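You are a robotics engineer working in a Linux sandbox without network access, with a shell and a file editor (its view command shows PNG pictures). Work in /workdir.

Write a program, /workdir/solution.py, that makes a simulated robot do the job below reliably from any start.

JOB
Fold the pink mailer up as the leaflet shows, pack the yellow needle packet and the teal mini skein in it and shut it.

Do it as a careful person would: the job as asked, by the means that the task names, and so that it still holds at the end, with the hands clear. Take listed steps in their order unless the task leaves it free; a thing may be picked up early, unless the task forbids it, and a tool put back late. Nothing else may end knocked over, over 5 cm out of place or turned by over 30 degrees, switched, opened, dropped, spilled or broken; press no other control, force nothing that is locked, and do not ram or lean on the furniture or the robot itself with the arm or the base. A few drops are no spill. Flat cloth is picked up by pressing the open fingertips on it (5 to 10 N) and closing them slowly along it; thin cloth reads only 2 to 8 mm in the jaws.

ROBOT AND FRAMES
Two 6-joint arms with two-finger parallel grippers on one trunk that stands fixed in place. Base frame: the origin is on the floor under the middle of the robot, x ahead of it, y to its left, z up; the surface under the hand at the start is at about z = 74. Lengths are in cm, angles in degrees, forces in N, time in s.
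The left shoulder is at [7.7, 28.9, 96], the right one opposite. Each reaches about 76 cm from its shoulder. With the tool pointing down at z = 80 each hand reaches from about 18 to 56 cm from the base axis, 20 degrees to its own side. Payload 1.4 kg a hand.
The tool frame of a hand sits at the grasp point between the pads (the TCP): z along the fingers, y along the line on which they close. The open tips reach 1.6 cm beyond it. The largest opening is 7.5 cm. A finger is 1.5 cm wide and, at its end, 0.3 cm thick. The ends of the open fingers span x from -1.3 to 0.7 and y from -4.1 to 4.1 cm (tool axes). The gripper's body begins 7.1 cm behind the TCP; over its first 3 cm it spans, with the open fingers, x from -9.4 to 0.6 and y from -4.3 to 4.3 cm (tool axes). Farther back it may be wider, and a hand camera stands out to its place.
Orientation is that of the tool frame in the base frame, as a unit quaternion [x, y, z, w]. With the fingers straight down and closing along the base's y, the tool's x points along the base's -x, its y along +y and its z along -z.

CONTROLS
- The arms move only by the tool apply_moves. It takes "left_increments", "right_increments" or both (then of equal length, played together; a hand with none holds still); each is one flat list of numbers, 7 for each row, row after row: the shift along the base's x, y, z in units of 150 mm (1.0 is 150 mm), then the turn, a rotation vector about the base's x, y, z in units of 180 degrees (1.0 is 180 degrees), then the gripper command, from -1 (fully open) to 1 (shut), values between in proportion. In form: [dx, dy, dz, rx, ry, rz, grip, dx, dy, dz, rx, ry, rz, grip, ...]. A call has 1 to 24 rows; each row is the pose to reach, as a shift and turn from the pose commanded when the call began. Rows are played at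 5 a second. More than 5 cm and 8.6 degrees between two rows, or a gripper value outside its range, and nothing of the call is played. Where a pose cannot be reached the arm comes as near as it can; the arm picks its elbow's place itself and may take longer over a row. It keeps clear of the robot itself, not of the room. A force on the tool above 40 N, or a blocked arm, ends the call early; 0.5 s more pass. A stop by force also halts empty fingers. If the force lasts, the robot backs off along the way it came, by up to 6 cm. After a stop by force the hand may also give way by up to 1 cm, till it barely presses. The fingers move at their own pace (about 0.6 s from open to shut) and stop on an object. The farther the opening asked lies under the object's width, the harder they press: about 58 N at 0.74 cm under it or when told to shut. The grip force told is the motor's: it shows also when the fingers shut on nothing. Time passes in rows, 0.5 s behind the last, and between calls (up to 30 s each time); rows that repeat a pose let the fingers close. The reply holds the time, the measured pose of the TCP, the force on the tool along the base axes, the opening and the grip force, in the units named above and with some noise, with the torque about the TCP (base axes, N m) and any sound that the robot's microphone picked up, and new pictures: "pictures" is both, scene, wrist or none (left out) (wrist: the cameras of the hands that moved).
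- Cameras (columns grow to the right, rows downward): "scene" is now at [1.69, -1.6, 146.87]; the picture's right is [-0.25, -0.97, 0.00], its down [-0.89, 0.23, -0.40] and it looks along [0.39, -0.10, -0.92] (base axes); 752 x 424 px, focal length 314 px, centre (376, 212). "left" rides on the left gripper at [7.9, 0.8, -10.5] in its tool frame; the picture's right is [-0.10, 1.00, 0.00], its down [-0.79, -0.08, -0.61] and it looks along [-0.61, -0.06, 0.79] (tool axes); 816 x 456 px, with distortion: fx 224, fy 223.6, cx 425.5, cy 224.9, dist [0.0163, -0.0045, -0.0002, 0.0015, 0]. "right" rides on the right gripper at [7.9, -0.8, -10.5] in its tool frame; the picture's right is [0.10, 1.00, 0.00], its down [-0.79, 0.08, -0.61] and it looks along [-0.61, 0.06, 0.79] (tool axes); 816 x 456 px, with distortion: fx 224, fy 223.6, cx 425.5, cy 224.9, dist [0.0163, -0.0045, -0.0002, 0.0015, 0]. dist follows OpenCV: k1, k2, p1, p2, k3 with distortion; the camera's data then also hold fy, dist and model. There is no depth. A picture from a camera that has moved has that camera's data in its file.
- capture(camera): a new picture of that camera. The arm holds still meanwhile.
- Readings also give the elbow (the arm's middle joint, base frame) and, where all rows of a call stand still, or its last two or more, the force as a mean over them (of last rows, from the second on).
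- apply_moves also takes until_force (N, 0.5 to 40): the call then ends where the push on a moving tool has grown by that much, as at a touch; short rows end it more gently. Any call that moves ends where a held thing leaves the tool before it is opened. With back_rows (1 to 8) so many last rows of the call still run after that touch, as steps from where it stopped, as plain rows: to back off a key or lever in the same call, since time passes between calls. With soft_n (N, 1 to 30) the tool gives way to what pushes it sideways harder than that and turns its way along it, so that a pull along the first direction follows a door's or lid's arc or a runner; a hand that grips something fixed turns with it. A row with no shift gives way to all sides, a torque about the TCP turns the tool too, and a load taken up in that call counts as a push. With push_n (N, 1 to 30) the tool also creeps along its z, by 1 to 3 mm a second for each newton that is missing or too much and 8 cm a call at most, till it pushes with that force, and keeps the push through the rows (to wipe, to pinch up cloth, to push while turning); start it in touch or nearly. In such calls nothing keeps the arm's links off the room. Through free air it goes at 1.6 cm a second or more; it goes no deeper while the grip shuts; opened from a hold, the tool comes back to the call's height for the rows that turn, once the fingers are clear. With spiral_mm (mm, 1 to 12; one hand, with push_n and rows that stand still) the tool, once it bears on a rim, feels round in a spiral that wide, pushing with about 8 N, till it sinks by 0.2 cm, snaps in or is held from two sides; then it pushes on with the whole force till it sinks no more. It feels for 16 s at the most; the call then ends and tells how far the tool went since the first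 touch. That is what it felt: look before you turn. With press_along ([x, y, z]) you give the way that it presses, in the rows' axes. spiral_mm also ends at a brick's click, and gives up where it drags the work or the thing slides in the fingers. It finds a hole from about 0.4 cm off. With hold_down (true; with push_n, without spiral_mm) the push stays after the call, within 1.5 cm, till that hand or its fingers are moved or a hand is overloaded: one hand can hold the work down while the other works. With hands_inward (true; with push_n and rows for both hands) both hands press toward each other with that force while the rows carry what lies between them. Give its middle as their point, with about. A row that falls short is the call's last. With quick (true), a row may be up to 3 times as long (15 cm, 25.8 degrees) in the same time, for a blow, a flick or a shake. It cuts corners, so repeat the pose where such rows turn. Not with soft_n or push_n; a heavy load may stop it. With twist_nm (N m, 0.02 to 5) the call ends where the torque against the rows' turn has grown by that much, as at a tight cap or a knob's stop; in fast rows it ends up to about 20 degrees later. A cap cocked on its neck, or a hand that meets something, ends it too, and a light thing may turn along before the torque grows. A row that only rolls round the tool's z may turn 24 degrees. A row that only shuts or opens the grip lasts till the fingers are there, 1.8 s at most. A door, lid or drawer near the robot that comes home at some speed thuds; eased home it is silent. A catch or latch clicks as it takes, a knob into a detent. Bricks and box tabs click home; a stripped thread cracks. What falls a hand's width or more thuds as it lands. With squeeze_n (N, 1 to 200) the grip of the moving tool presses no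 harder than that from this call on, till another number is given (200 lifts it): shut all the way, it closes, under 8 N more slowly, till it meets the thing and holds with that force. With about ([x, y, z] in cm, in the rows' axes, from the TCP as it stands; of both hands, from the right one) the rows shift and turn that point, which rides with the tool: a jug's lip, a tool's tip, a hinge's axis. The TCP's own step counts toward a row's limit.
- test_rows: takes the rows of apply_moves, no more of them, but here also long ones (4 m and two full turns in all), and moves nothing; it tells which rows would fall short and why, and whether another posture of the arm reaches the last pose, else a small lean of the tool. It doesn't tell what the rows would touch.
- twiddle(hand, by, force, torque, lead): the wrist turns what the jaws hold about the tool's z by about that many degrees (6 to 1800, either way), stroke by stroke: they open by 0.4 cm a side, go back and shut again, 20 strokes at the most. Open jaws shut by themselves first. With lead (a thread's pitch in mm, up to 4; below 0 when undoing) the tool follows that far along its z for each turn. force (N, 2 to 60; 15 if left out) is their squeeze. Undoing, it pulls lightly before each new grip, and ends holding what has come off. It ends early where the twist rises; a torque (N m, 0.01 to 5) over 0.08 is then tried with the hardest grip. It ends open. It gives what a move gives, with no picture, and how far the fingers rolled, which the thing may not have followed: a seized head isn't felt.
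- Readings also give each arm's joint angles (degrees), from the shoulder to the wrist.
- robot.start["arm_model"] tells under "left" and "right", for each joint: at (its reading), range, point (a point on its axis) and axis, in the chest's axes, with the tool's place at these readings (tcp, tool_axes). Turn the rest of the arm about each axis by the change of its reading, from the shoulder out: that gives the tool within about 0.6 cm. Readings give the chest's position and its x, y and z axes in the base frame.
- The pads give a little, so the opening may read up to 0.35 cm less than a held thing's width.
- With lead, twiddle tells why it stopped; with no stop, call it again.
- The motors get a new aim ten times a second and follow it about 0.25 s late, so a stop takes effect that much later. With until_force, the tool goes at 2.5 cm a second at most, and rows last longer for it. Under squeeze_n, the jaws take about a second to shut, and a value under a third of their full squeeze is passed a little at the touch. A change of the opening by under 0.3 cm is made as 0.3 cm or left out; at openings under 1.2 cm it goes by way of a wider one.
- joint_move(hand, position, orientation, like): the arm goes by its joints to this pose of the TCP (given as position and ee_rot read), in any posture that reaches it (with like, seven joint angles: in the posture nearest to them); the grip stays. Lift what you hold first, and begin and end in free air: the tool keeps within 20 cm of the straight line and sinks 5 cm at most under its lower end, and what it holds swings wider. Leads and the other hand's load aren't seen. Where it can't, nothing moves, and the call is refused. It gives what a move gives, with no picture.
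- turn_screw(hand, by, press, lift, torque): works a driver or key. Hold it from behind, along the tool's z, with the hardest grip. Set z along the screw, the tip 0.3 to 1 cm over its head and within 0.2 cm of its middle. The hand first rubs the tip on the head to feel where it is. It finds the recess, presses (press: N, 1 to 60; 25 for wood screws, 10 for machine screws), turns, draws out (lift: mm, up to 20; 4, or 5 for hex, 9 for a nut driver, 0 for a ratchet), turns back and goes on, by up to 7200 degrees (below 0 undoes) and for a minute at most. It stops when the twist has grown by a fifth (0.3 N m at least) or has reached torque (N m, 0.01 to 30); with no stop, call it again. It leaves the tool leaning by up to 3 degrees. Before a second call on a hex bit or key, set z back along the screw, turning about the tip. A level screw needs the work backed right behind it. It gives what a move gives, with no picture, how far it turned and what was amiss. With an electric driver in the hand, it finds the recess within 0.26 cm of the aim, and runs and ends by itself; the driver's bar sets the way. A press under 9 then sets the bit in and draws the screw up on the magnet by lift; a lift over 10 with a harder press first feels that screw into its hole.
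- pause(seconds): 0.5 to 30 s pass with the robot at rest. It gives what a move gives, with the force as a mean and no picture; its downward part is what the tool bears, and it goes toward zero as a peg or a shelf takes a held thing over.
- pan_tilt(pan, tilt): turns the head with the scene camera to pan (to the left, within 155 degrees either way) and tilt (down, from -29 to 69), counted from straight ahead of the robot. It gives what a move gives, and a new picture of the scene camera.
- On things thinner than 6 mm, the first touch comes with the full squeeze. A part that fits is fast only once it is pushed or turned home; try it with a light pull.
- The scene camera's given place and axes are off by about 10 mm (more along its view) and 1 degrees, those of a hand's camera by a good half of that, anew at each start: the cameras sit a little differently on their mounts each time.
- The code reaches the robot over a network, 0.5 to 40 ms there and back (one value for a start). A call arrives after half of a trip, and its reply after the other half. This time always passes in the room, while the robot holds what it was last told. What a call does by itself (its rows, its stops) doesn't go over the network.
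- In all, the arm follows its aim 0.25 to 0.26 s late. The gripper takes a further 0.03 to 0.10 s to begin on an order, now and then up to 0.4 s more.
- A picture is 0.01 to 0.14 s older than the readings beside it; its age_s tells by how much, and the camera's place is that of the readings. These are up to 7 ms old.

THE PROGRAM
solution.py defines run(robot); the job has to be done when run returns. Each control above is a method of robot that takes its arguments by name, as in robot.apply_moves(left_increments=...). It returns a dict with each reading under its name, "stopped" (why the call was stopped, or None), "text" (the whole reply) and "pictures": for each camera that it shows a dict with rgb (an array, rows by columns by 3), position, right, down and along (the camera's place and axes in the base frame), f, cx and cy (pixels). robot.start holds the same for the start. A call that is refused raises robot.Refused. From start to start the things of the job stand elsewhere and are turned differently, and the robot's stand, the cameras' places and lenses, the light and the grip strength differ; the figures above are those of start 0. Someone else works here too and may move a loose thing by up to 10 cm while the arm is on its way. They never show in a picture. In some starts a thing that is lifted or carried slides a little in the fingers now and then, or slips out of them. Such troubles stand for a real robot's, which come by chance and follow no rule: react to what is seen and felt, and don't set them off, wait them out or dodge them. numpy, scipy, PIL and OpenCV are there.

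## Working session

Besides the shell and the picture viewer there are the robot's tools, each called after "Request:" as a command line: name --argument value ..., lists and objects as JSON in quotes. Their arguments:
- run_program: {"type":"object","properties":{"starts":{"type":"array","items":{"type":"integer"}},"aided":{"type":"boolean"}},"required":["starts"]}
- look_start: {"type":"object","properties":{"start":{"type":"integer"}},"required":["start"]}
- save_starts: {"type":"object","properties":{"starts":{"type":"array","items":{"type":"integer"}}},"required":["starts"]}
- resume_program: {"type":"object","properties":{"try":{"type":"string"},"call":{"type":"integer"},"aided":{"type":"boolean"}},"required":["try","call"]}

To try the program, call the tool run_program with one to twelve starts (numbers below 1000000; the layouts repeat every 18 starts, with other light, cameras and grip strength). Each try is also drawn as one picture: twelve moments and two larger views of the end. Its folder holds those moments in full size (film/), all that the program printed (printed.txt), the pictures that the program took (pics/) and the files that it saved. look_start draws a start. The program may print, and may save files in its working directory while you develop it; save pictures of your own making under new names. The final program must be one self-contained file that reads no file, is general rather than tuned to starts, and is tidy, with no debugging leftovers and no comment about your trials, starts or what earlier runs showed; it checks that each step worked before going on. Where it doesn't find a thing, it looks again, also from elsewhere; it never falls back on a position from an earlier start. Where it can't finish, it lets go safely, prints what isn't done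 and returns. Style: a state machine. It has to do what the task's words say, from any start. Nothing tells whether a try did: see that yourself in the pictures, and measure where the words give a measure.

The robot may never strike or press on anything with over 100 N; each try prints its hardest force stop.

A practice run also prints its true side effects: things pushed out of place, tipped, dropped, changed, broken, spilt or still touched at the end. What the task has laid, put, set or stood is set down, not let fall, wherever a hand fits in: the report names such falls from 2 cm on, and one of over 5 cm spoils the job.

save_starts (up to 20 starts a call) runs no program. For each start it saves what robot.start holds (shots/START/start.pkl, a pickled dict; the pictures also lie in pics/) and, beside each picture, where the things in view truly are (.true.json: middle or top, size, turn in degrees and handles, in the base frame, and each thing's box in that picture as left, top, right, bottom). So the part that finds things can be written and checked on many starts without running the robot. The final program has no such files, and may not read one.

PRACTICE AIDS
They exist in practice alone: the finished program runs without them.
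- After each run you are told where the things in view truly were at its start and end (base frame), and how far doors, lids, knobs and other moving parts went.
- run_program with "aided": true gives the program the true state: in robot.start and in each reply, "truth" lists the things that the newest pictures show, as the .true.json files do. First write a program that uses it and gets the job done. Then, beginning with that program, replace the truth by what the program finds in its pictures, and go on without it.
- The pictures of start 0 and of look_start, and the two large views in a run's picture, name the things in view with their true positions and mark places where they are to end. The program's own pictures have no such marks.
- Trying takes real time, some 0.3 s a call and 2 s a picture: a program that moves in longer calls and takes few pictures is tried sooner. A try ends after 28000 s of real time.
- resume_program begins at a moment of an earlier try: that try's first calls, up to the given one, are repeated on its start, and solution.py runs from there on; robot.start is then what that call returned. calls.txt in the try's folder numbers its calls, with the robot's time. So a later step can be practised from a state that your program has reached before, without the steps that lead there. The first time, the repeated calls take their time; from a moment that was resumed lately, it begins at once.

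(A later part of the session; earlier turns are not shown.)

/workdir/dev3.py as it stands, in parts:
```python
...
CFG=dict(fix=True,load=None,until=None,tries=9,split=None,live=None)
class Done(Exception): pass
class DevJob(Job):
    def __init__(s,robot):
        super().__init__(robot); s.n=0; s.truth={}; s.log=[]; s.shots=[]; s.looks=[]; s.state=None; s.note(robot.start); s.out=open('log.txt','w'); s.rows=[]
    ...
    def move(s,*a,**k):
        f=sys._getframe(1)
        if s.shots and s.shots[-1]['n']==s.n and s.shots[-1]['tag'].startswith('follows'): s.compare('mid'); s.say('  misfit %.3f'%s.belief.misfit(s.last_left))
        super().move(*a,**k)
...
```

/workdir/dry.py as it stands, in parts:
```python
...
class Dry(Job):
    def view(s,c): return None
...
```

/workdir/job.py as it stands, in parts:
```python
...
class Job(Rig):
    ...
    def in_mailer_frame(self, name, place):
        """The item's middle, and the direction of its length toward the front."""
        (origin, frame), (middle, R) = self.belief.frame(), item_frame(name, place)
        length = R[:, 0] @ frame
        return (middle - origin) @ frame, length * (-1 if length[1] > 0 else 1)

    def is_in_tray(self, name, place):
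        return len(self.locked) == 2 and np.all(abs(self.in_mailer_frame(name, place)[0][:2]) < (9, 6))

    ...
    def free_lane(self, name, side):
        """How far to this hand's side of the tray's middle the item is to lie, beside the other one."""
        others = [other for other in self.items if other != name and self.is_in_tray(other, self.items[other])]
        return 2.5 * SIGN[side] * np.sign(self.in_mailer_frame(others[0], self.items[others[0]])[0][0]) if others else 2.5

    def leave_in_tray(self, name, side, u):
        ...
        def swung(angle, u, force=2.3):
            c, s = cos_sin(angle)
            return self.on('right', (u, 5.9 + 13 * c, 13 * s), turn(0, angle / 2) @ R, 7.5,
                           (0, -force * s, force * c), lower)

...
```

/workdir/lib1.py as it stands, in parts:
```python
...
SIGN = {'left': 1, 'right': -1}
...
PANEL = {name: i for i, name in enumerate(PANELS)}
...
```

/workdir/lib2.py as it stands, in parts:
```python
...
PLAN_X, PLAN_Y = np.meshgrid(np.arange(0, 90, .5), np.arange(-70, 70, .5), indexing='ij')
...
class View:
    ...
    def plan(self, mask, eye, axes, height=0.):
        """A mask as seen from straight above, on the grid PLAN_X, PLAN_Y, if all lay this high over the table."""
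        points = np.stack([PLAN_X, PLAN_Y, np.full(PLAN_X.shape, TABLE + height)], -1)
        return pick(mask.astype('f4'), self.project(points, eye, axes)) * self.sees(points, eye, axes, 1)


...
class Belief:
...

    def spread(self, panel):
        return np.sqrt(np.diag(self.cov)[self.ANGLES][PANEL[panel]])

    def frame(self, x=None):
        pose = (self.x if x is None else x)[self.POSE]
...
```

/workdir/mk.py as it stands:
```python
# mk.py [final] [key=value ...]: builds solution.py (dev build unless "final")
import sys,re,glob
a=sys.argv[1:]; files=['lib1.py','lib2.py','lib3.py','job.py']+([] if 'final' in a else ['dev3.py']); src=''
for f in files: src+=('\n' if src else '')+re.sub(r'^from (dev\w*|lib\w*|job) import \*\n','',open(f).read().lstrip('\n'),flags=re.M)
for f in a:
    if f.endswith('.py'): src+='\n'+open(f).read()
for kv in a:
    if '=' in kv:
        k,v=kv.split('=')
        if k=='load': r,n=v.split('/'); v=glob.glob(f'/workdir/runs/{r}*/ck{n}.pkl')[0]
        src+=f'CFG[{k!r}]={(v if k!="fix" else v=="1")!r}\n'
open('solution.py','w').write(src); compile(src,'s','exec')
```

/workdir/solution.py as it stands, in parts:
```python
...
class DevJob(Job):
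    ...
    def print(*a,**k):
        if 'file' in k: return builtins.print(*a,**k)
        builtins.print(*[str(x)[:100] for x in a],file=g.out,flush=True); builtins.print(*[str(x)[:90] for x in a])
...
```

```bash
cd /workdir && sed -n 481,950p job.py
```

```text
        def press(side, k, height=0., force=(0, 0, 0)):
            point = tracks[k, chosen[side]]
            R = turn(1, -np.interp(point[0], (36, 52), (0, 28))) @ turn(0, -10 * SIGN[side]) @ DOWN
            return Pose(point + [0, 0, height] - R @ TIP, R, 0, force)

        def pull(side, k):
            return 6 * (.5 * unit(tracks[k, chosen[side]] - tracks[k - 1, chosen[side]]) - [0, 0, 1])

        self.move(**{side: [press(side, 0, 8), press(side, 0, 3)] for side in SIGN})
        self.glance('right')
        self.move(step=.7, **{side: [press(side, 0, .2), press(side, 0, 0, (0, 0, -6))] for side in SIGN})
        self.move(step=1, **{side: [press(side, k, 0, pull(side, k)) for k in range(1, 7)] for side in SIGN})
        self.move(step=1, **{side: press(side, 6, 0, pull(side, 6) - 3 * self.miss(side) * [1, 1, 0]) for side in SIGN})
        self.belief.place(*now + way, 1, 3)
        self.move(step=1, **{side: [press(side, 6, .3), press(side, 6, 5)] for side in SIGN})

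    def bear_down(self, side, pose, force):
        """Presses on what lies at about this pose, and goes up or down until the force read is the one wanted."""
        height = 0.
        for _ in range(3):
            self.move(step=.17, **{side: pose.moved((0, 0, height), force=(0, 0, -force))})
            excess = self.reading[side + '_force'][2] - force
            if abs(excess) < 3:
                break
            height += np.clip(excess / 30, -.3, .3)
        return self.arms[side].aim.p[2] - pose.p[2]

    def hold_base(self, side, u, v, R=attitude(90, 35, 8), enter=-1):
        """Pins the base to the table with the shut fingers; they come down where the wrist misses the flap."""
        def at(u, v, z):
            return self.on(side, (u, v, z), R, 0)

        self.move(**{side: [at(u + 5, enter, 11), at(u, enter, 3.5), at(u, v, 2)]})
        self.exits[side] = [[at(u, v, .8), at(u, v, 2), at(u, v - 1, 5)], at(u + 5, -1, 11)]
        self.move(step=.3, **{side: at(u, v, .7)})
        self.bear_down(side, at(u, v, .45), 16)

    def hold_tray(self, side, x, y=0):
        """Grips the front wall, slides the tray to this place and presses it down."""
        def at(width, z=3.2, force=0):
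            return self.on(side, (2.6, -5.9, z), attitude(90, 42, 0), width, (0, 0, -force))

        self.move(**{side: at(4, 10)})
        self.glance(side)
        self.move(step=1.5, **{side: at(4)})
        self.move(squeeze=200, **{side: at(0)})
        if y or not self.stands_at(x, 1, 3):
            self.belief.place(x, y, SQUARE, .4, 1.5)
            self.move(step=1.5, **{side: at(0)})
        self.exits[side] = [[at(0), at(4)], at(4, 10)]
        self.move(**{side: at(0, force=10)})

    def hold_side_wall(self, side):
        """Pins the tray to the table with the fingertips in the corner between a side wall's top and the wing."""
        def at(u, z):
            return self.on(side, (u, -3.5, z), attitude(0, 32, 10), 0)

        self.move(**{side: [at(16, 13), at(11, 9)]})
        self.glance(side)
        self.exits[side] = [[at(8.4, 7), at(11, 9)], at(16, 13)]
        self.move(step=.4, **{side: [at(8.3, 7.4), at(8.3, 6.2)]})
        self.bear_down(side, at(8.3, 6.5), 18)
        if self.reading[side + '_force'][2] < 10 or self.miss(side)[2] < -1.5:
            raise Trouble('the fingertips are not on the side wall')

    def shift(self, x):
        self.hold_tray('left', x)

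    def feel_table(self, side, pose, tip=TIP):
        """The height at which this fingertip just clears the table."""
        self.move(step=.6, **{side: [pose, pose.moved(force=(0, 0, -4))]})
        now = self.pose(side)
        return (now.p + now.R @ (tip * [1, -SIGN[side], 1]))[2] - TABLE + .2

    def load_on_other_finger(self, side):
        """How much of the downward push goes through the finger that is not meant to bear it."""
        R, tip = self.pose(side).R, self.arms[side].aim.tip
        moment = 100 * np.array(self.reading[side + '_wrist_torque']) - np.cross(R @ tip, self.reading[side + '_force'])
        lever = np.cross(R[:, 1] * -2 * tip[1], [0, 0, 1])
        return moment @ lever / (lever @ lever)

    def pinch_up(self, side, crease, away, length, R, finger, top, squeeze=14, press=24, behind=.7):
        """Lifts a flat panel's edge: one finger pins the card behind the crease, the other closes on the edge."""
        away = np.array([*away, 0.])
        anchor, axis = np.array([*crease, .4]) - behind * away, np.cross(away, [0, 0, 1])

        def at(angle, width=None, force=0, height=0):
            edge = length * np.array(cos_sin(angle)) + [behind, -CARD]
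            tilted = spin(axis * np.degrees(np.arctan2(edge[1], edge[0]))) @ R
            tip = fingertip(finger, width or np.linalg.norm(edge) - .15)
            return self.on(side, anchor + [0, 0, height], tilted, width or 3, (0, 0, -force), tip)

        self.move(**{side: [at(0, 7.5, height=8), at(0, 7.5, height=2.3)]})
        self.glance(side)
        self.move(step=.5, **{side: at(.5, 7.5, height=.3)})
        for start in np.arange(.5, 5):
            anchor[2] += self.bear_down(side, at(start, 7.5), press)
            if self.load_on_other_finger(side) < 4:
                break
        self.move(step=.5, squeeze=squeeze, **{side: at(start, force=press)})
        self.move(step=.4, **{side: [at(angle, force=press + 2) for angle in np.linspace(start, top, 7)[1:]]})
        self.wait(12)
        pose = self.arms[side].aim
        self.move(squeeze=200, **{side: pose.moved((0, 0, .2), 7.5)})
        self.move(**{side: pose.moved((0, 0, 4), 7.5)})

    # ------------------------------------------------------------ back and front wall

    def lift_back(self):
        """Slides a finger under the lid's right wing and swings lid and back wall up by it."""
        self.foresee({'back': 45, 'lid': 1, 'right wing': 13}, {'back': 0, 'lid': 0, 'right wing': 10})
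        lower, R = fingertip(-1, 7.5), turn(2, -12) @ attitude(0, 66)

        def flat(u, z):
            return self.on('right', (u, 18.7, z), R, 7.5, tip=lower)

        def swung(angle, u, force=2.3):
            c, s = cos_sin(angle)
            return self.on('right', (u, 5.9 + 13 * c, 13 * s), turn(0, angle / 2) @ R, 7.5,
                           (0, -force * s, force * c), lower)

        if self.belief.angle('right wing') < 8 or self.tries['lift_back',] > 2:
            self.pinch_up('right', (8.2, 19), (1, 0), 5.48, attitude(0, 0, 28), 1, 35, behind=.9)
        self.move(right=flat(17, 4))
        self.hold_base('left', 2, 0, attitude(75, 26, 20))
        floor = self.feel_table('right', flat(15.5, .6), lower)
        self.move(step=.7, right=[flat(15, floor), flat(11.2, floor)])
        self.move(step=1.5, right=[swung(4, 10, 1.5), swung(10, 8.5)] + [swung(angle, 8) for angle in range(27, 96, 17)])
        self.wait(5)
        self.move(step=1.5, right=[swung(80, 8, 0), swung(60, 8, 0), swung(42, 9, 0), swung(42, 18, 0)])

    def set_back(self):
        """Takes the back wall by its ear, draws the blank away from the robot and overfolds the wall."""
        self.foresee({'back': 82, 'lid': 0, 'right back ear': 0}, {'back': 55, 'lid': 0, 'right back ear': 0})
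        now = self.belief.angle('back')

        def at(angle, lean=None, width=0, out=0, force=0):
            R, (c, s) = attitude(-90, 30, (lean or angle) - 90), cos_sin(angle)
            return self.on('right', [12.2, 5.9 + 3.5 * c, .15 + 3.5 * s] - out * R[:, 2], R, width, (0, 0, -force))

        lean = max(now, 68)
        self.move(right=[self.on('right', (24, 6, 13), attitude(-10, 35, 5), 5), at(now, lean, 5, 8)])
        self.glance('right')
        self.move(step=1, right=at(now, lean, 5))
        self.move(squeeze=200, right=at(max(now, 55), lean))
        self.move(right=at(max(now, 72)))
        self.belief.place(WALLS_X, 0, SQUARE, 1, 3)
        self.move(step=1, right=at(85))
        self.move(step=1, right=[at(angle, force=2) for angle in (100, 120, 135, 144)])
        self.wait(20)
        self.move(step=1, right=[at(angle) for angle in (120, 100, 82)])
        self.move(right=[at(82, width=4), at(82, width=4, out=8), self.on('right', (24, 2, 13), attitude(-30, 25, 5))])

    def raise_front(self):
        """Slides a finger under the front wall's edge and overfolds the wall."""
        self.foresee({'front': 84}, {'front': 45}, {'front': 9})
        now = self.belief.angle('front')

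        def at(angle, force, gap=0):
            ahead, inward = np.interp(angle, (10, 50), (38, 45)), np.interp(angle, (20, 110), (8, 38))
            depth, width = np.interp(angle, (50, 100), (.7, 1.1)), np.interp(angle, (60, 130), (2.2, 1.3))
            (c, s), (along, up) = cos_sin(angle), cos_sin(max(angle, 90 - ahead))
            normal = np.array([0, up, along])
            point = [6, -5.9 - 6.26 * c + depth * along - gap, .15 + 6.26 * s - depth * up] - .3 * normal
            point[2] = max(point[2], floor)
            return self.on('right', point, attitude(90, inward, ahead), width, force * normal, fingertip(1, width))

        def holder(push):
            return pinned.moved(force=pinned.force - push * self.belief.frame()[1][:, 1])

        floor, start = .7, max(now, 9)
        if now < 14:
            self.move(right=self.on('right', (10, -8, 10), attitude(60, 20), 7.5))
            self.pinch_up('right', (6, -5.9), (0, -1), 6.26, attitude(90, 25), -1, 28, 19, 26, .75)
        self.move(right=at(9, 0, 1).moved((0, 0, 3 + start / 10), 2.2))
        self.hold_base('left', -3, 2, attitude(90, 35, 2), enter=-4)
        pinned, floor = self.arms['left'].aim, self.feel_table('right', at(9, 0, 1), fingertip(1, 2.2))
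        self.move(step=.7, right=at(9, 0, 1))
        self.move(step=.5, right=at(9, 3), left=holder(1))
        self.move(step=.8, right=[at(angle, 5.5) for angle in (13, 20, *range(30, 141, 10))], left=holder(2))
        self.wait(15)
        self.move(step=1, right=[at(angle, 0) for angle in range(140, 59, -20)], left=holder(0))
        self.move(right=self.arms['right'].aim.moved((-1, 0, 3)))

    # ------------------------------------------------------------ ears and side walls

    def fold_ears(self, side):
        """Pushes the two ears of one side round from behind, well past the right angle."""
        ears = {1: side + ' back ear', -1: side + ' front ear'}
        walls = {wall: min(self.belief.angle(wall), 76) for wall in ('front', 'back')}
        self.foresee(*({ears[1]: back, ears[-1]: front, **walls} for back, front in ((85, 85), (85, 0), (0, 85))))

        def at(end, angle, force=0, shift=(0, 0, 0)):
            c, s = cos_sin(angle)
            ahead = np.interp(angle, (0, 140), (0, 25) if end > 0 else (22, -8))
            inward = np.interp(angle, (0, 60), (40, 30)) if end > 0 else 30
            radius = np.interp(angle, (-16, 30), (4.2, 3.5))
            point = np.add([9 + radius * c + .5 * s, end * (6.3 - radius * s + .5 * c), 2.3], shift)
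            return self.on(side, point, attitude(-75, inward, ahead), 0, (-force * s, -force * c * end, 0))

        self.hold_base(OTHER[side], 2, .5)
        for end, ear in ears.items():
            if self.belief.angle(ear) > 60:
                continue
            if end > 0:
                self.move(**{side: [at(end, -26, shift=(8, -4, 7)), at(end, -26, shift=(5, 0, 1))]})
            else:
                self.move(**{side: at(end, -16, shift=(0, 0, 6))})
            self.move(step=1.5, **{side: at(end, -26 if end > 0 else -16)})
            self.move(step=.8, **{side: [at(end, angle, 2) for angle in (15, 30, 45, 60, 75, 90, 110, 125, 143)]})
            self.wait(10)
            self.move(step=1.2, **{side: [at(end, angle) for angle in (120, 100, 80, 55)]})
            self.move(**{side: at(end, 55, shift=(2, 0, 6))})

    def square_up(self):
        """Pulls back and front wall upright by two ears, so that the side walls will roll over the ears."""
        self.foresee({'back': 84, 'front': 84})
        grips = {side: (end, np.clip(self.belief.angle(wall), 71, 84), self.belief.angle(f'{side} {wall} ear'))
                 for side, end, wall in (('left', 1, 'back'), ('right', -1, 'front'))}

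        def at(side, width, upright, out=0, force=0):
            end, wall, ear = grips[side]
            tilt, ear = turn(0, 0 if upright else end * (wall - 90)), 90 if upright else ear
            R, (c, s) = tilt @ turn(2, end * (90 - ear)) @ attitude(0, 0, 42 if end > 0 else 20), cos_sin(ear)
            point = [0, end * 5.9, .15] + tilt @ [9 + 3.4 * c, -end * 3.4 * s, 3.2] - out * R[:, 2]
            return self.on(side, point, R, width, (0, 0, -force))

        self.move(**{side: at(side, 3.5, False, 7) for side in SIGN})
        self.move(step=1.2, **{side: at(side, 3.5, False) for side in SIGN})
        self.move(squeeze=200, **{side: at(side, 0, False) for side in SIGN})
        self.move(step=.5, **{side: at(side, 0, True, force=5) for side in SIGN})
        self.wait(5)
        self.move(**{side: [at(side, 3, True), at(side, 3, True, 7)] for side in SIGN})

    def lift_edge(self, side):
        """Bends the edge of the side panels up, so that a fingertip gets under it."""
        self.foresee({side + ' inner': 13})
        self.pinch_up(side, (16.33, -2), (1, 0), 6.07, attitude(0, 0, 28), 1, 36, behind=.5)

    def roll_side(self, side):
        """Raises the side panels, rolls them over the ears and presses the tabs into their slots."""
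        self.foresee(*(dict(zip((side + ' outer', side + ' top', side + ' inner'), angles))
                       for angles in ((90, 88, 92), (50, 38, 65), (25, 10, 20), (0, 0, 12))))
        if self.locked:
            self.hold_tray(OTHER[side], WALLS_X)
        else:
            self.hold_base(OTHER[side], 3, .5)
        if self.belief.angle(side + ' outer') < 35:
            self.scoop_side(side)
        else:
            self.push_side_upright(side)
        self.move(step=.5, **{side: self.on_inner_wall(side, (90, 95, 30), 2.8, 18, 32, 5.6, 5, 1.5)})
        self.wait(6)
        self.move(step=.6, **{side: [self.on_inner_wall(side, (90, 95, 48), 3.3, 6, 36, 4.4, 3, 1, .6),
                                     self.on_inner_wall(side, (90, 92, 58), 3.8, 0, 38, 3.7, 2, 0, 1.2)]})
        self.press_tabs(side)

    def on_inner_wall(self, side, angles, distance, inward, ahead, width, force, pull=0., v=-.5):
        """The pose in which the inner fingertip pushes the inner side wall round, this far from its crease."""
        point, direction = side_wall_point(angles, distance)
        c, s = cos_sin(direction)
        return self.on(side, point + [.35 * s, v, -.35 * c], turn(1, inward) @ attitude(0, 0, ahead), width,
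                       (pull * c - force * s, 0, pull * s + force * c), fingertip(1, width))

    def scoop_side(self, side):
        """Slides a fingertip under the side panels, swings them up and bends them over the ears."""
        def scoop(outer, bend, gap=0., force=0., depth=.9):
            point, direction = side_wall_point((outer, bend / 2, bend / 2), 6.07)
            c, s = cos_sin(max(direction, 51))
            point += [gap - depth * c + .45 * s, -.5, -depth * s - .45 * c]
            point[2] = max(point[2], floor)
            return self.on(side, point, attitude(0, 52), 0, (-force * s, 0, force * c))

        floor, roll = .8, functools.partial(self.on_inner_wall, side)
        self.move(**{side: scoop(0, 12, 1.2).moved((0, 0, 4), 0)})
        self.glance(side)
        floor = self.feel_table(side, scoop(0, 12, 1.2))
        self.move(step=.5, **{side: [scoop(0, 8, 1), scoop(0, 10, 0, 1), scoop(5, 22, 0, 1.5), scoop(15, 26, 0, 1.5)]})
        self.move(step=.8, **{side: [
            scoop(25, 28, 0, 1.5, 1.1), roll((40, 14, 14), 4.6, 50, 10, 0, 1.5), roll((55, 8, 20), 3.8, 48, 20, 3.5, 2),
            roll((70, 8, 20), 2.9, 46, 25, 7.5, 2.5, -1), roll((88, 8, 20), 2, 45, 28, 7.5, 3, -1)]})
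        self.move(step=.5, **{side: [
            roll((90, 25, 22), 2.1, 42, 30, 7.5, 5, 1), roll((90, 50, 22), 2.3, 36, 30, 7.5, 5.5, 1.5),
            roll((90, 75, 24), 2.5, 28, 30, 6.6, 5.5, 1.5)]})

    def push_side_upright(self, side):
        """Pushes a side wall that has sprung back upright with the outer finger, and closes the other on its top."""
        def at(outer, force=0, out=0):
            (c, s), R = cos_sin(outer), turn(1, 45) @ attitude(0, 0, 28)
            point = np.array([9.33 + 4.9 * c + .3 * s, -.5, .15 + 4.9 * s - .3 * c]) - out * R[:, 2]
            return self.on(side, point, R, 7.5, (-force * s, 0, force * c), fingertip(-1, 7.5))

        start = self.belief.angle(side + ' outer') - 15
        self.move(**{side: at(start, out=6)})
        self.glance(side)
        self.move(step=1, **{side: [at(start)] + [at(outer, 2) for outer in np.linspace(start, 90, 5)[1:]]})
        self.move(step=.5, **{side: self.on_inner_wall(side, (90, 75, 24), 2.5, 28, 30, 3.8, 5.5, 1.5)})

    def press_tabs(self, side):
        """Swings the inner wall home with the jaws and presses on the wall's top with the palm, till both tabs click."""
        def palm(width, height=0.):
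            pose = self.on(side, (min(9.65 - width / 2, 9), -3.3, 7.3 + height), attitude(0, 0, 48), tip=PALM)
            return pose.moved(width=width, force=push)

        def bear(width, wanted, squeeze):
            for _ in range(3):
                missing = [0, 0, -wanted] + np.array(self.reading[side + '_force'])
                push[:] += np.clip(.8 * missing, [-3, -3, -12], [3, 3, 6])
                self.move(step=.3, squeeze=squeeze, **{side: palm(width)})
                if self.reading[side + '_force'][2] > wanted - 3:
                    break

        push = np.zeros(3)
        self.move(step=1, squeeze=200, **{side: palm(3.7, .6)})
        self.move(step=.4, **{side: palm(0, .3)})
        self.wait(2)
        if self.reading[side + '_grip_width'] < .55:
            raise Trouble('the side wall is not between the jaws')
        self.move(step=.3, squeeze=7, **{side: palm(0)})
        bear(0, 27, 7)
        for width, squeeze in ((1.25, 200), (0, 200), (0, 7)) * 5 + ((1.5, 200),):
            self.wait(3)
            if self.tabs_are_home(side):
                break
            bear(width, 33, squeeze)
        if self.tabs_are_home(side):
            bear(1.25, 28, 200)
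            self.wait(8)
        push[:] = 0
        self.move(step=1, squeeze=200, **{side: [palm(1.5), palm(2.6, 1)]})
        self.move(**{side: palm(2.6, 7)})
        self.tabs_are_home(side)

    def tabs_are_home(self, side):
        """Whether two more clicks were heard; if so, notes that this side is locked and square."""
        if side not in self.locked and self.clicks >= 2:
            self.locked.add(side)
            self.outcomes, self.clicks = [{}], 0
            self.belief.expect('front', 89.5, .02)
            self.belief.expect('back', 88, 1)
            for panel in ('outer', 'top', 'inner', 'back ear', 'front ear'):
                self.belief.expect(f'{side} {panel}', 90, .02)
        return side in self.locked

    # ------------------------------------------------------------ the lid

    def lid_lean(self):
        return self.belief.angle('back') + self.belief.angle('lid') - 90

    def bend_flap(self):
        """Takes the tuck flap by its corner and creases it, leaning the lid back to make room for the hand."""
        self.foresee({'flap': 62, 'lid': -10}, {'flap': 25, 'lid': -5})

        def at(lid, flap, width=0., out=0):
            tilt = turn(0, lid + flap)
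            R = tilt @ attitude(90, 55, 0)
            return self.on('right', HINGE + turn(0, lid) @ [0, 0, 11.43] + tilt @ [5, 0, 1.6] - out * R[:, 2], R, width)

        self.hold_tray('left', TRAY_X)
        lid, flap = self.lid_lean(), self.belief.angle('flap')
        self.move(right=[self.on('right', (19, 2, 20), attitude(60, 35, 0), 3.5), at(lid, flap, 3.5, 6)])
        self.glance('right')
        self.move(step=1.5, right=at(lid, flap, 3.5))
        self.move(squeeze=200, right=at(lid, flap))
        self.move(step=1.5, right=[at(lid + part * (-35 - lid), flap + part * (115 - flap))
                                   for part in np.linspace(.1, 1, 10)])
        self.wait(3)
        self.move(step=1.5, right=[at(-15, 90), at(-5, 75), at(0, 62)])
        self.move(right=[at(0, 60, 3), at(0, 60, 3, 8), self.on('right', (19, 0, 20), attitude(60, 35, 0))])

    def bend_wing(self, side):
        """Pushes a wing round from behind, following the lid as it gives way, and pinches it nearly flat on the lid."""
        self.foresee({side + ' wing': 94, 'lid': -10}, {side + ' wing': 55, 'lid': -10})

        def at(angle, force=0, out=0):
            give = np.interp(angle, (0, 25, 65, 95), (0, .9, 1, .55)) * most if force else 0
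            tilt, (c, s) = turn(0, np.interp(angle, (95, 140), (self.lid_lean() - 1 + give, -18))), cos_sin(angle)
            point, R = np.array([8.2 + 4 * c + .3 * s, .3 * c - 4 * s, 4.4]), tilt @ attitude(90, 72, 0)
            width = np.interp(angle, (30, 75, 110, 140, 157), (1.3, 7, 6.8, 4, 1.8))
            push = force * np.array([-s, -max(c, 0), 0]) * (angle < 130)
            return self.on(side, HINGE + tilt @ point - out * R[:, 2], R, width, push, fingertip(1, width))

        most = np.interp(self.belief.angle(side + ' wing'), (3, 12, 45), (14, 6, 1))
        self.hold_tray(OTHER[side], TRAY_X)
        self.move(**{side: [self.on(side, (21, 6, 14), attitude(90, 55, 0), 3), at(-28, out=5)]})
        self.glance(side)
        self.move(step=1.5, **{side: at(-28)})
        self.move(step=.8, squeeze=200, **{side: [at(angle, 3) for angle in (*range(0, 151, 10), 157)]})
        self.wait(5 + 8 * self.tries['bend_wing', side])
        self.move(step=1.5, **{side: [at(angle) for angle in (140, 120, 100, 80)]})
        self.move(**{side: at(80, out=8)})

    def shut(self):
        """Pinches flap and lid between two fingertips, swings the flap in behind the front wall, presses the lid home."""
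        self.foresee({'lid': 91, 'flap': 88}, {'lid': 45, 'flap': 72}, {'lid': 15, 'flap': 70})

        def fork(lid, flap, width=None, force=3, height=0.):
            pitch = np.interp(lid, (-10, 5, 20, 40, 69), (-5, -14, -4, 13, 42))
            normal, crease = turn(0, lid)[:, 1], HINGE + turn(0, lid) @ [0, 0, 11.43]
            point = crease + turn(0, lid + flap) @ [0, CARD / 2, 4.3]
            width = width or ((crease - point) @ normal + CARD / 2) / (turn(0, pitch)[:, 1] @ normal)
            R = attitude(90, np.interp(lid, (0, 40), (52, 38)), pitch)
            return self.on('right', point + [0, 0, height], R, width, (0, 0, -force), TIP + [0, width / 2, 0])

        def follows(lid, flap):
            views = [self.view('left'), self.view('scene')]
            self.belief.choose(views, [{'lid': lid, 'flap': flap}, {'lid': lid / 2 + 10, 'flap': 68}])
            return self.belief.angle('flap') > 85 and self.belief.misfit(views[0]) < .12

        lid, flap = self.lid_lean(), self.belief.angle('flap')
        self.move(right=[self.on('right', (14, 2, 24), attitude(70, 45, 0), 7), fork(lid, flap, 7, 0, 2.5)])
        self.glance('right')
        legs = [[(lid, flap, 7, 0), (lid + 7, flap + 7, 7, 1), (lid + 10, 80, 7, 2), (lid + 9, 98, 7)]]
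        legs += [[(angle, min(98 + angle / 2, 120)) for angle in np.linspace(start, end, 4)]
                 for start, end in ((lid + 11, 40), (47, 69), (69, 73))]
        for leg in legs:
            self.move(step=.6, right=[fork(*stage) for stage in leg])
            if not follows(*leg[-1][:2]):
                break
            if self.lid_lean() > 62:
                return self.push_lid_home([self.on_lid(74, 26, 4.6, 4), self.on_lid(78, 12, 5, 5),
                                           self.on_lid(80, 6, 7.5, 5)])
        self.move(step=1, right=[self.on('right', (0, -1.3, z), attitude(90, 40, pitch), 7.5) for z, pitch in
                                 ((10, 25), (14, 5), (22, 0)) if TABLE + z > self.pose('right').p[2]])
        raise Trouble('flap and lid do not follow the fingers')

    def reopen(self):
        """Takes the flap of a lid that hangs half shut between the jaws, and bends the lid back."""
        self.foresee({'lid': 0, 'flap': 55}, {'lid': 25, 'flap': 50})
        start, flap = self.lid_lean(), self.belief.angle('flap')

        def at(lid, width=None, out=0):
            R = turn(0, min(lid + flap, 50)) @ attitude(90, 50, 0)
            point = HINGE + turn(0, lid) @ [0, 0, 11.43] + turn(0, lid + flap) @ [4, 0, 2.6] - out * R[:, 2]
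            return self.on('right', point, R, width or 5.4 * cos_sin(max(lid + flap - 50, 0))[1])

        self.hold_side_wall('left')
        self.move(right=[self.on('right', (19, 0, 20), attitude(60, 35, 0), 7.5), at(start, 7.5, 7)])
        self.glance('right')
        self.move(step=1.5, right=at(start, 7.5))
        self.move(step=.8, squeeze=200, right=[at(lid) for lid in np.linspace(start, -50, 12)])
        self.wait(15)
        self.move(step=1.5, right=[at(lid) for lid in (-35, -20, -8)])
        self.move(right=[at(-8, 5), at(-8, 5, 8), self.on('right', (19, 0, 20), attitude(60, 35, 0))])

    def press_lid(self):
        """Presses down a lid whose flap is already behind the front wall."""
        self.foresee({'lid': 91, 'flap': 88})
        above = self.on_lid(self.lid_lean(), 5, 7.5, 0)
        self.move(right=[self.on('right', (14, 0, 18), attitude(70, 30, 0), 7.5), above.moved((0, 0, 3))])
        self.glance('right')
        self.push_lid_home([above])

    def on_lid(self, lid, ahead, width, force):
        """The pose in which the rear fingertip presses on the lid at this angle."""
        return self.on('right', HINGE + turn(0, lid) @ [0, CARD / 2, 7], attitude(90, 38, ahead), width,
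                       (0, 0, -force), TIP - [0, width / 2, 0])

    def push_lid_home(self, lead_in):
        self.move(step=.6, right=lead_in + [self.on_lid(88, 5, 7.5, 5)])
        self.bear_down('right', self.on_lid(90, 5, 7.5, 0), 8 + 3 * self.tries['press_lid',])
        self.wait(12)
        self.move(step=1, right=self.on_lid(90, 5, 7.5, 0).moved((0, 0, 5)))


def run(robot):
    Job(robot).run()
```

```bash
cd /workdir && for f in lib1.py lib2.py lib3.py job.py; do awk -v f=$f 'length>120{print f":"NR": "length": "$0}' $f; done; python3 mk.py final; python3 - <<'E'
import ast,re,collections
src=open('solution.py').read(); t=ast.parse(src)
names=[n.name for n in ast.walk(t) if isinstance(n,(ast.FunctionDef,ast.ClassDef))]
for n in t.body:
    if isinstance(n,ast.Assign):
        for x in ast.walk(n.targets[0]):
            if isinstance(x,ast.Name): names.append(x.id)
    if isinstance(n,ast.Import): names+= [a.asname or a.name for a in n.names]
for n in set(names):
    c=len(re.findall(r'\b'+n+r'\b',src))
    if c<2: print('unused',n)
attrs=collections.Counter((n.attr,type(n.ctx).__name__) for n in ast.walk(t) if isinstance(n,ast.Attribute))
print([a for (a,k) in attrs if k=='Store' and (a,'Load') not in attrs])
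print([n for n in set(names) if n in('spread','widths') ])
E
python3 -m pyflakes solution.py 2>&1 | head; grep -n "\.spread(\|\.widths" *.py | grep -v "^t[0-9]" | cut -c1-120
```

```text
lib2.py:407: 121:             _, value, _, (column, row) = cv2.minMaxLoc(cv2.matchTemplate(seen, view.plan(mask, eye, axes), cv2.TM_CCORR))
job.py:372: 124:         cost = np.hypot(2 * (PLAN_X - 37 - self.tries['park', name]), PLAN_Y - 38 * s) + 300 * crowded + 100 * (PLAN_X < 36)
job.py:428: 122:         return 2.5 * SIGN[side] * np.sign(self.in_mailer_frame(others[0], self.items[others[0]])[0][0]) if others else 2.5
job.py:608: 121:         self.move(step=1.5, right=[swung(4, 10, 1.5), swung(10, 8.5)] + [swung(angle, 8) for angle in range(27, 96, 17)])
job.py:780: 121:         """Swings the inner wall home with the jaws and presses on the wall's top with the palm, till both tabs click."""
job.py:874: 122:         """Pinches flap and lid between two fingertips, swings the flap in behind the front wall, presses the lid home."""
['widths']
['spread']
python3.13: No module named pyflakes
dev3.py:54:        s.say(re.sub(r' +',' ',f"  {'BAD ' if bad else ''}{kind} err{e} "+' '.join(f'{AB[n]}={B.angle(n):.0f}
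lib2.py:63:        self.widths = {side: reading[side + '_grip_width'] for side in SIGN}
solution.py:261:        self.widths = {side: reading[side + '_grip_width'] for side in SIGN}
```

```bash
cd /workdir && python3 - <<'E'
def rep(f,a,b):
    s=open(f).read(); assert s.count(a)==1,(f,a,s.count(a)); open(f,'w').write(s.replace(a,b))
rep('lib2.py',"""        self.widths = {side: reading[side + '_grip_width'] for side in SIGN}
""","")
rep('lib2.py',"""    def spread(self, panel):
        return np.sqrt(np.diag(self.cov)[self.ANGLES][PANEL[panel]])

""","")
rep('dev3.py',"class Done(Exception): pass\n","class Done(Exception): pass\nBelief.spread=lambda s,p:np.sqrt(np.diag(s.cov)[s.ANGLES][PANEL[p]])\n")
rep('lib2.py',"""            _, value, _, (column, row) = cv2.minMaxLoc(cv2.matchTemplate(seen, view.plan(mask, eye, axes), cv2.TM_CCORR))
""","""            overlap = cv2.matchTemplate(seen, view.plan(mask, eye, axes), cv2.TM_CCORR)
            _, value, _, (column, row) = cv2.minMaxLoc(overlap)
""")
rep('job.py',"""        cost = np.hypot(2 * (PLAN_X - 37 - self.tries['park', name]), PLAN_Y - 38 * s) + 300 * crowded + 100 * (PLAN_X < 36)
""","""        distance = np.hypot(2 * (PLAN_X - 37 - self.tries['park', name]), PLAN_Y - 38 * s)
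        cost = distance + 300 * crowded + 100 * (PLAN_X < 36)
""")
rep('job.py',"""        others = [other for other in self.items if other != name and self.is_in_tray(other, self.items[other])]
        return 2.5 * SIGN[side] * np.sign(self.in_mailer_frame(others[0], self.items[others[0]])[0][0]) if others else 2.5
""","""        for other, place in self.items.items():
            if other != name and self.is_in_tray(other, place):
                return 2.5 * SIGN[side] * np.sign(self.in_mailer_frame(other, place)[0][0])
        return 2.5
""")
rep('job.py',"""        self.move(step=1.5, right=[swung(4, 10, 1.5), swung(10, 8.5)] + [swung(angle, 8) for angle in range(27, 96, 17)])
""","""        self.move(step=1.5, right=[swung(4, 10, 1.5), swung(10, 8.5), *(swung(lid, 8) for lid in range(27, 96, 17))])
""")
rep('job.py',"Swings the inner wall home with the jaws and presses on the wall's top with the palm, till both tabs click.","Swings the inner wall home with the jaws and presses on its top with the palm, till both tabs click.")
rep('job.py',"Pinches flap and lid between two fingertips, swings the flap in behind the front wall, presses the lid home.","Pinches flap and lid with two fingertips, swings the flap in behind the front wall, presses the lid home.")
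s=open('lib1.py').read()
if not s.startswith('"""'):
    open('lib1.py','w').write('''"""Folds the pink mailer, packs the needle packet and the mini skein in it, and shuts it.

A model of the blank is fitted to the pictures; this also calibrates hands and cameras. A state machine (Job) picks
each next step from how the panels stand and where the items lie.
"""
'''+s)
E
python3 mk.py final; awk 'length>120' solution.py | wc -l; wc solution.py; grep -n "#" solution.py; cat dry.py | head -40
```

```text
0
 1817 11876 95431 solution.py
16:# ---------------------------------------------------------------- geometry
98:# ---------------------------------------------------------------- the mailer
99:# Mailer frame: u to the right, v toward the lid, z up from the table, origin under the middle of the base.
206:# ---------------------------------------------------------------- seeing
662:# ---------------------------------------------------------------- moving
870:# ---------------------------------------------------------------- the job
871:# Points and attitudes are written for the right hand; Rig.on mirrors them for the left.
927:    # ------------------------------------------------------------ state machine
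1017:    # ------------------------------------------------------------ looking
1131:    # ------------------------------------------------------------ the items
1333:    # ------------------------------------------------------------ holding and moving the mailer
1457:    # ------------------------------------------------------------ back and front wall
1535:    # ------------------------------------------------------------ ears and side walls
1695:    # ------------------------------------------------------------ the lid
# dry run with an ideal robot: reach, keep-out, crashes
import pickle,json,glob,sys
from job import *
np.set_printoptions(precision=1,suppress=True,linewidth=200)
class Fake:
    class Refused(Exception): pass
    def __init__(s,st):
        s.start=st; s.r={k:v for k,v in st.items() if k.startswith(('left','right'))}; s.r.update(text='',stopped=None); s.n=0; s.rows=0
    def apply_moves(s,**a):
        s.n+=1
        for h in SIGN:
            if h+'_increments' in a:
                rows=np.reshape(a[h+'_increments'],(-1,7)); p,R=read_pose(s.r,h); assert len(rows)<=24
                s.r[h+'_position']=p+15*rows[-1,:3]; s.r[h+'_ee_rot']=Rot.from_matrix(spin(180*rows[-1,3:6])@R).as_quat(); s.r[h+'_grip_width']=max(2.3,(1-rows[-1,6])*3.75)
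        s.rows+=len(rows)
        return dict(s.r,text='click click')
    def pause(s,**a): s.n+=1; return dict(s.r)
    pan_tilt=pause
    def test_rows(s,**a): return dict(text='ok')
class Dry(Job):
    def view(s,c): return None
    def glance(s,side): pass
    def explore(s):
        s.move_aside(); s.table=(PLAN_X>s.edge)&(PLAN_X<75)&(abs(PLAN_Y)<55); s.near_edge=s.edge; s.flat_x=s.fx; s.belief.place(*s.T['mailer'],1,1)
    def calibrate(s):
        s.belief.calibrate=lambda *a:True; Job.calibrate(s); s.items={n:np.array([*s.T[n],0.]) for n in ITEMS}
    def review(s):
        for k,v in s.outcomes[0].items():
            if not(k.endswith('wing') and s.belief.angle(k)>80): s.belief.expect(k,v,1)
    def shut(s):
        s.belief.choose=lambda v,o:[s.belief.expect(k,a,1) for k,a in o[0].items()]; s.belief.misfit=lambda v:0; Job.shut(s)
    def miss(s,side): return np.zeros(3)
    def load_on_other_finger(s,side): return 0
    def bear_down(s,side,pose,force): s.move(**{side:pose.moved(force=(0,0,-force))}); return 0
    def take(s,name,grasp):
        import job; p=s.items[name].copy(); job.find_item=lambda *a:p.copy(); s.belief.sight=lambda v:(0,0); return Job.take(s,name,grasp)
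    def pack(s,name): Job.pack(s,name); s.items[name]=np.r_[s.belief.frame()[0][0],3 if name=='skein' else -3,0,0]
    def command(s,side,pose):
        q=s.joints_for(side,pose); c=pose.p+HAND_CORNERS@pose.R.T; low=c[c[:,2]<87]
        d=s.stat; 
```

```bash
cd /workdir && timeout 300 python3 dry.py 0 3 2>&1 | tail -8 | cut -c1-200; python3 mk.py final; mkdir -p old/v129 && cp lib1.py lib2.py lib3.py job.py dev3.py solution.py old/v129/; tail -5 solution.py
```

```text
start 0 {'mailer': [27.7, -2.9, -114.0], 'packet': [43.3, -32.3, 119.0], 'skein': [28.7, 20.0, -19.0]}
Done: the mailer is folded, packed and shut.
   ['park skein', 'park packet', 'align']
start 3 {'mailer': [33.8, 5.9, -65.0], 'packet': [36.6, -28.6, 156.0], 'skein': [24.3, 29.6, 22.0]}
   park skein 10 calls 45 rows margin=(1, 'l', 9) elbow=62 x=25.7 z=3.3
Done: the mailer is folded, packed and shut.
   ['park skein', 'park packet', 'align']
        self.move(step=1, right=self.on_lid(90, 5, 7.5, 0).moved((0, 0, 5)))


def run(robot):
    Job(robot).run()
```

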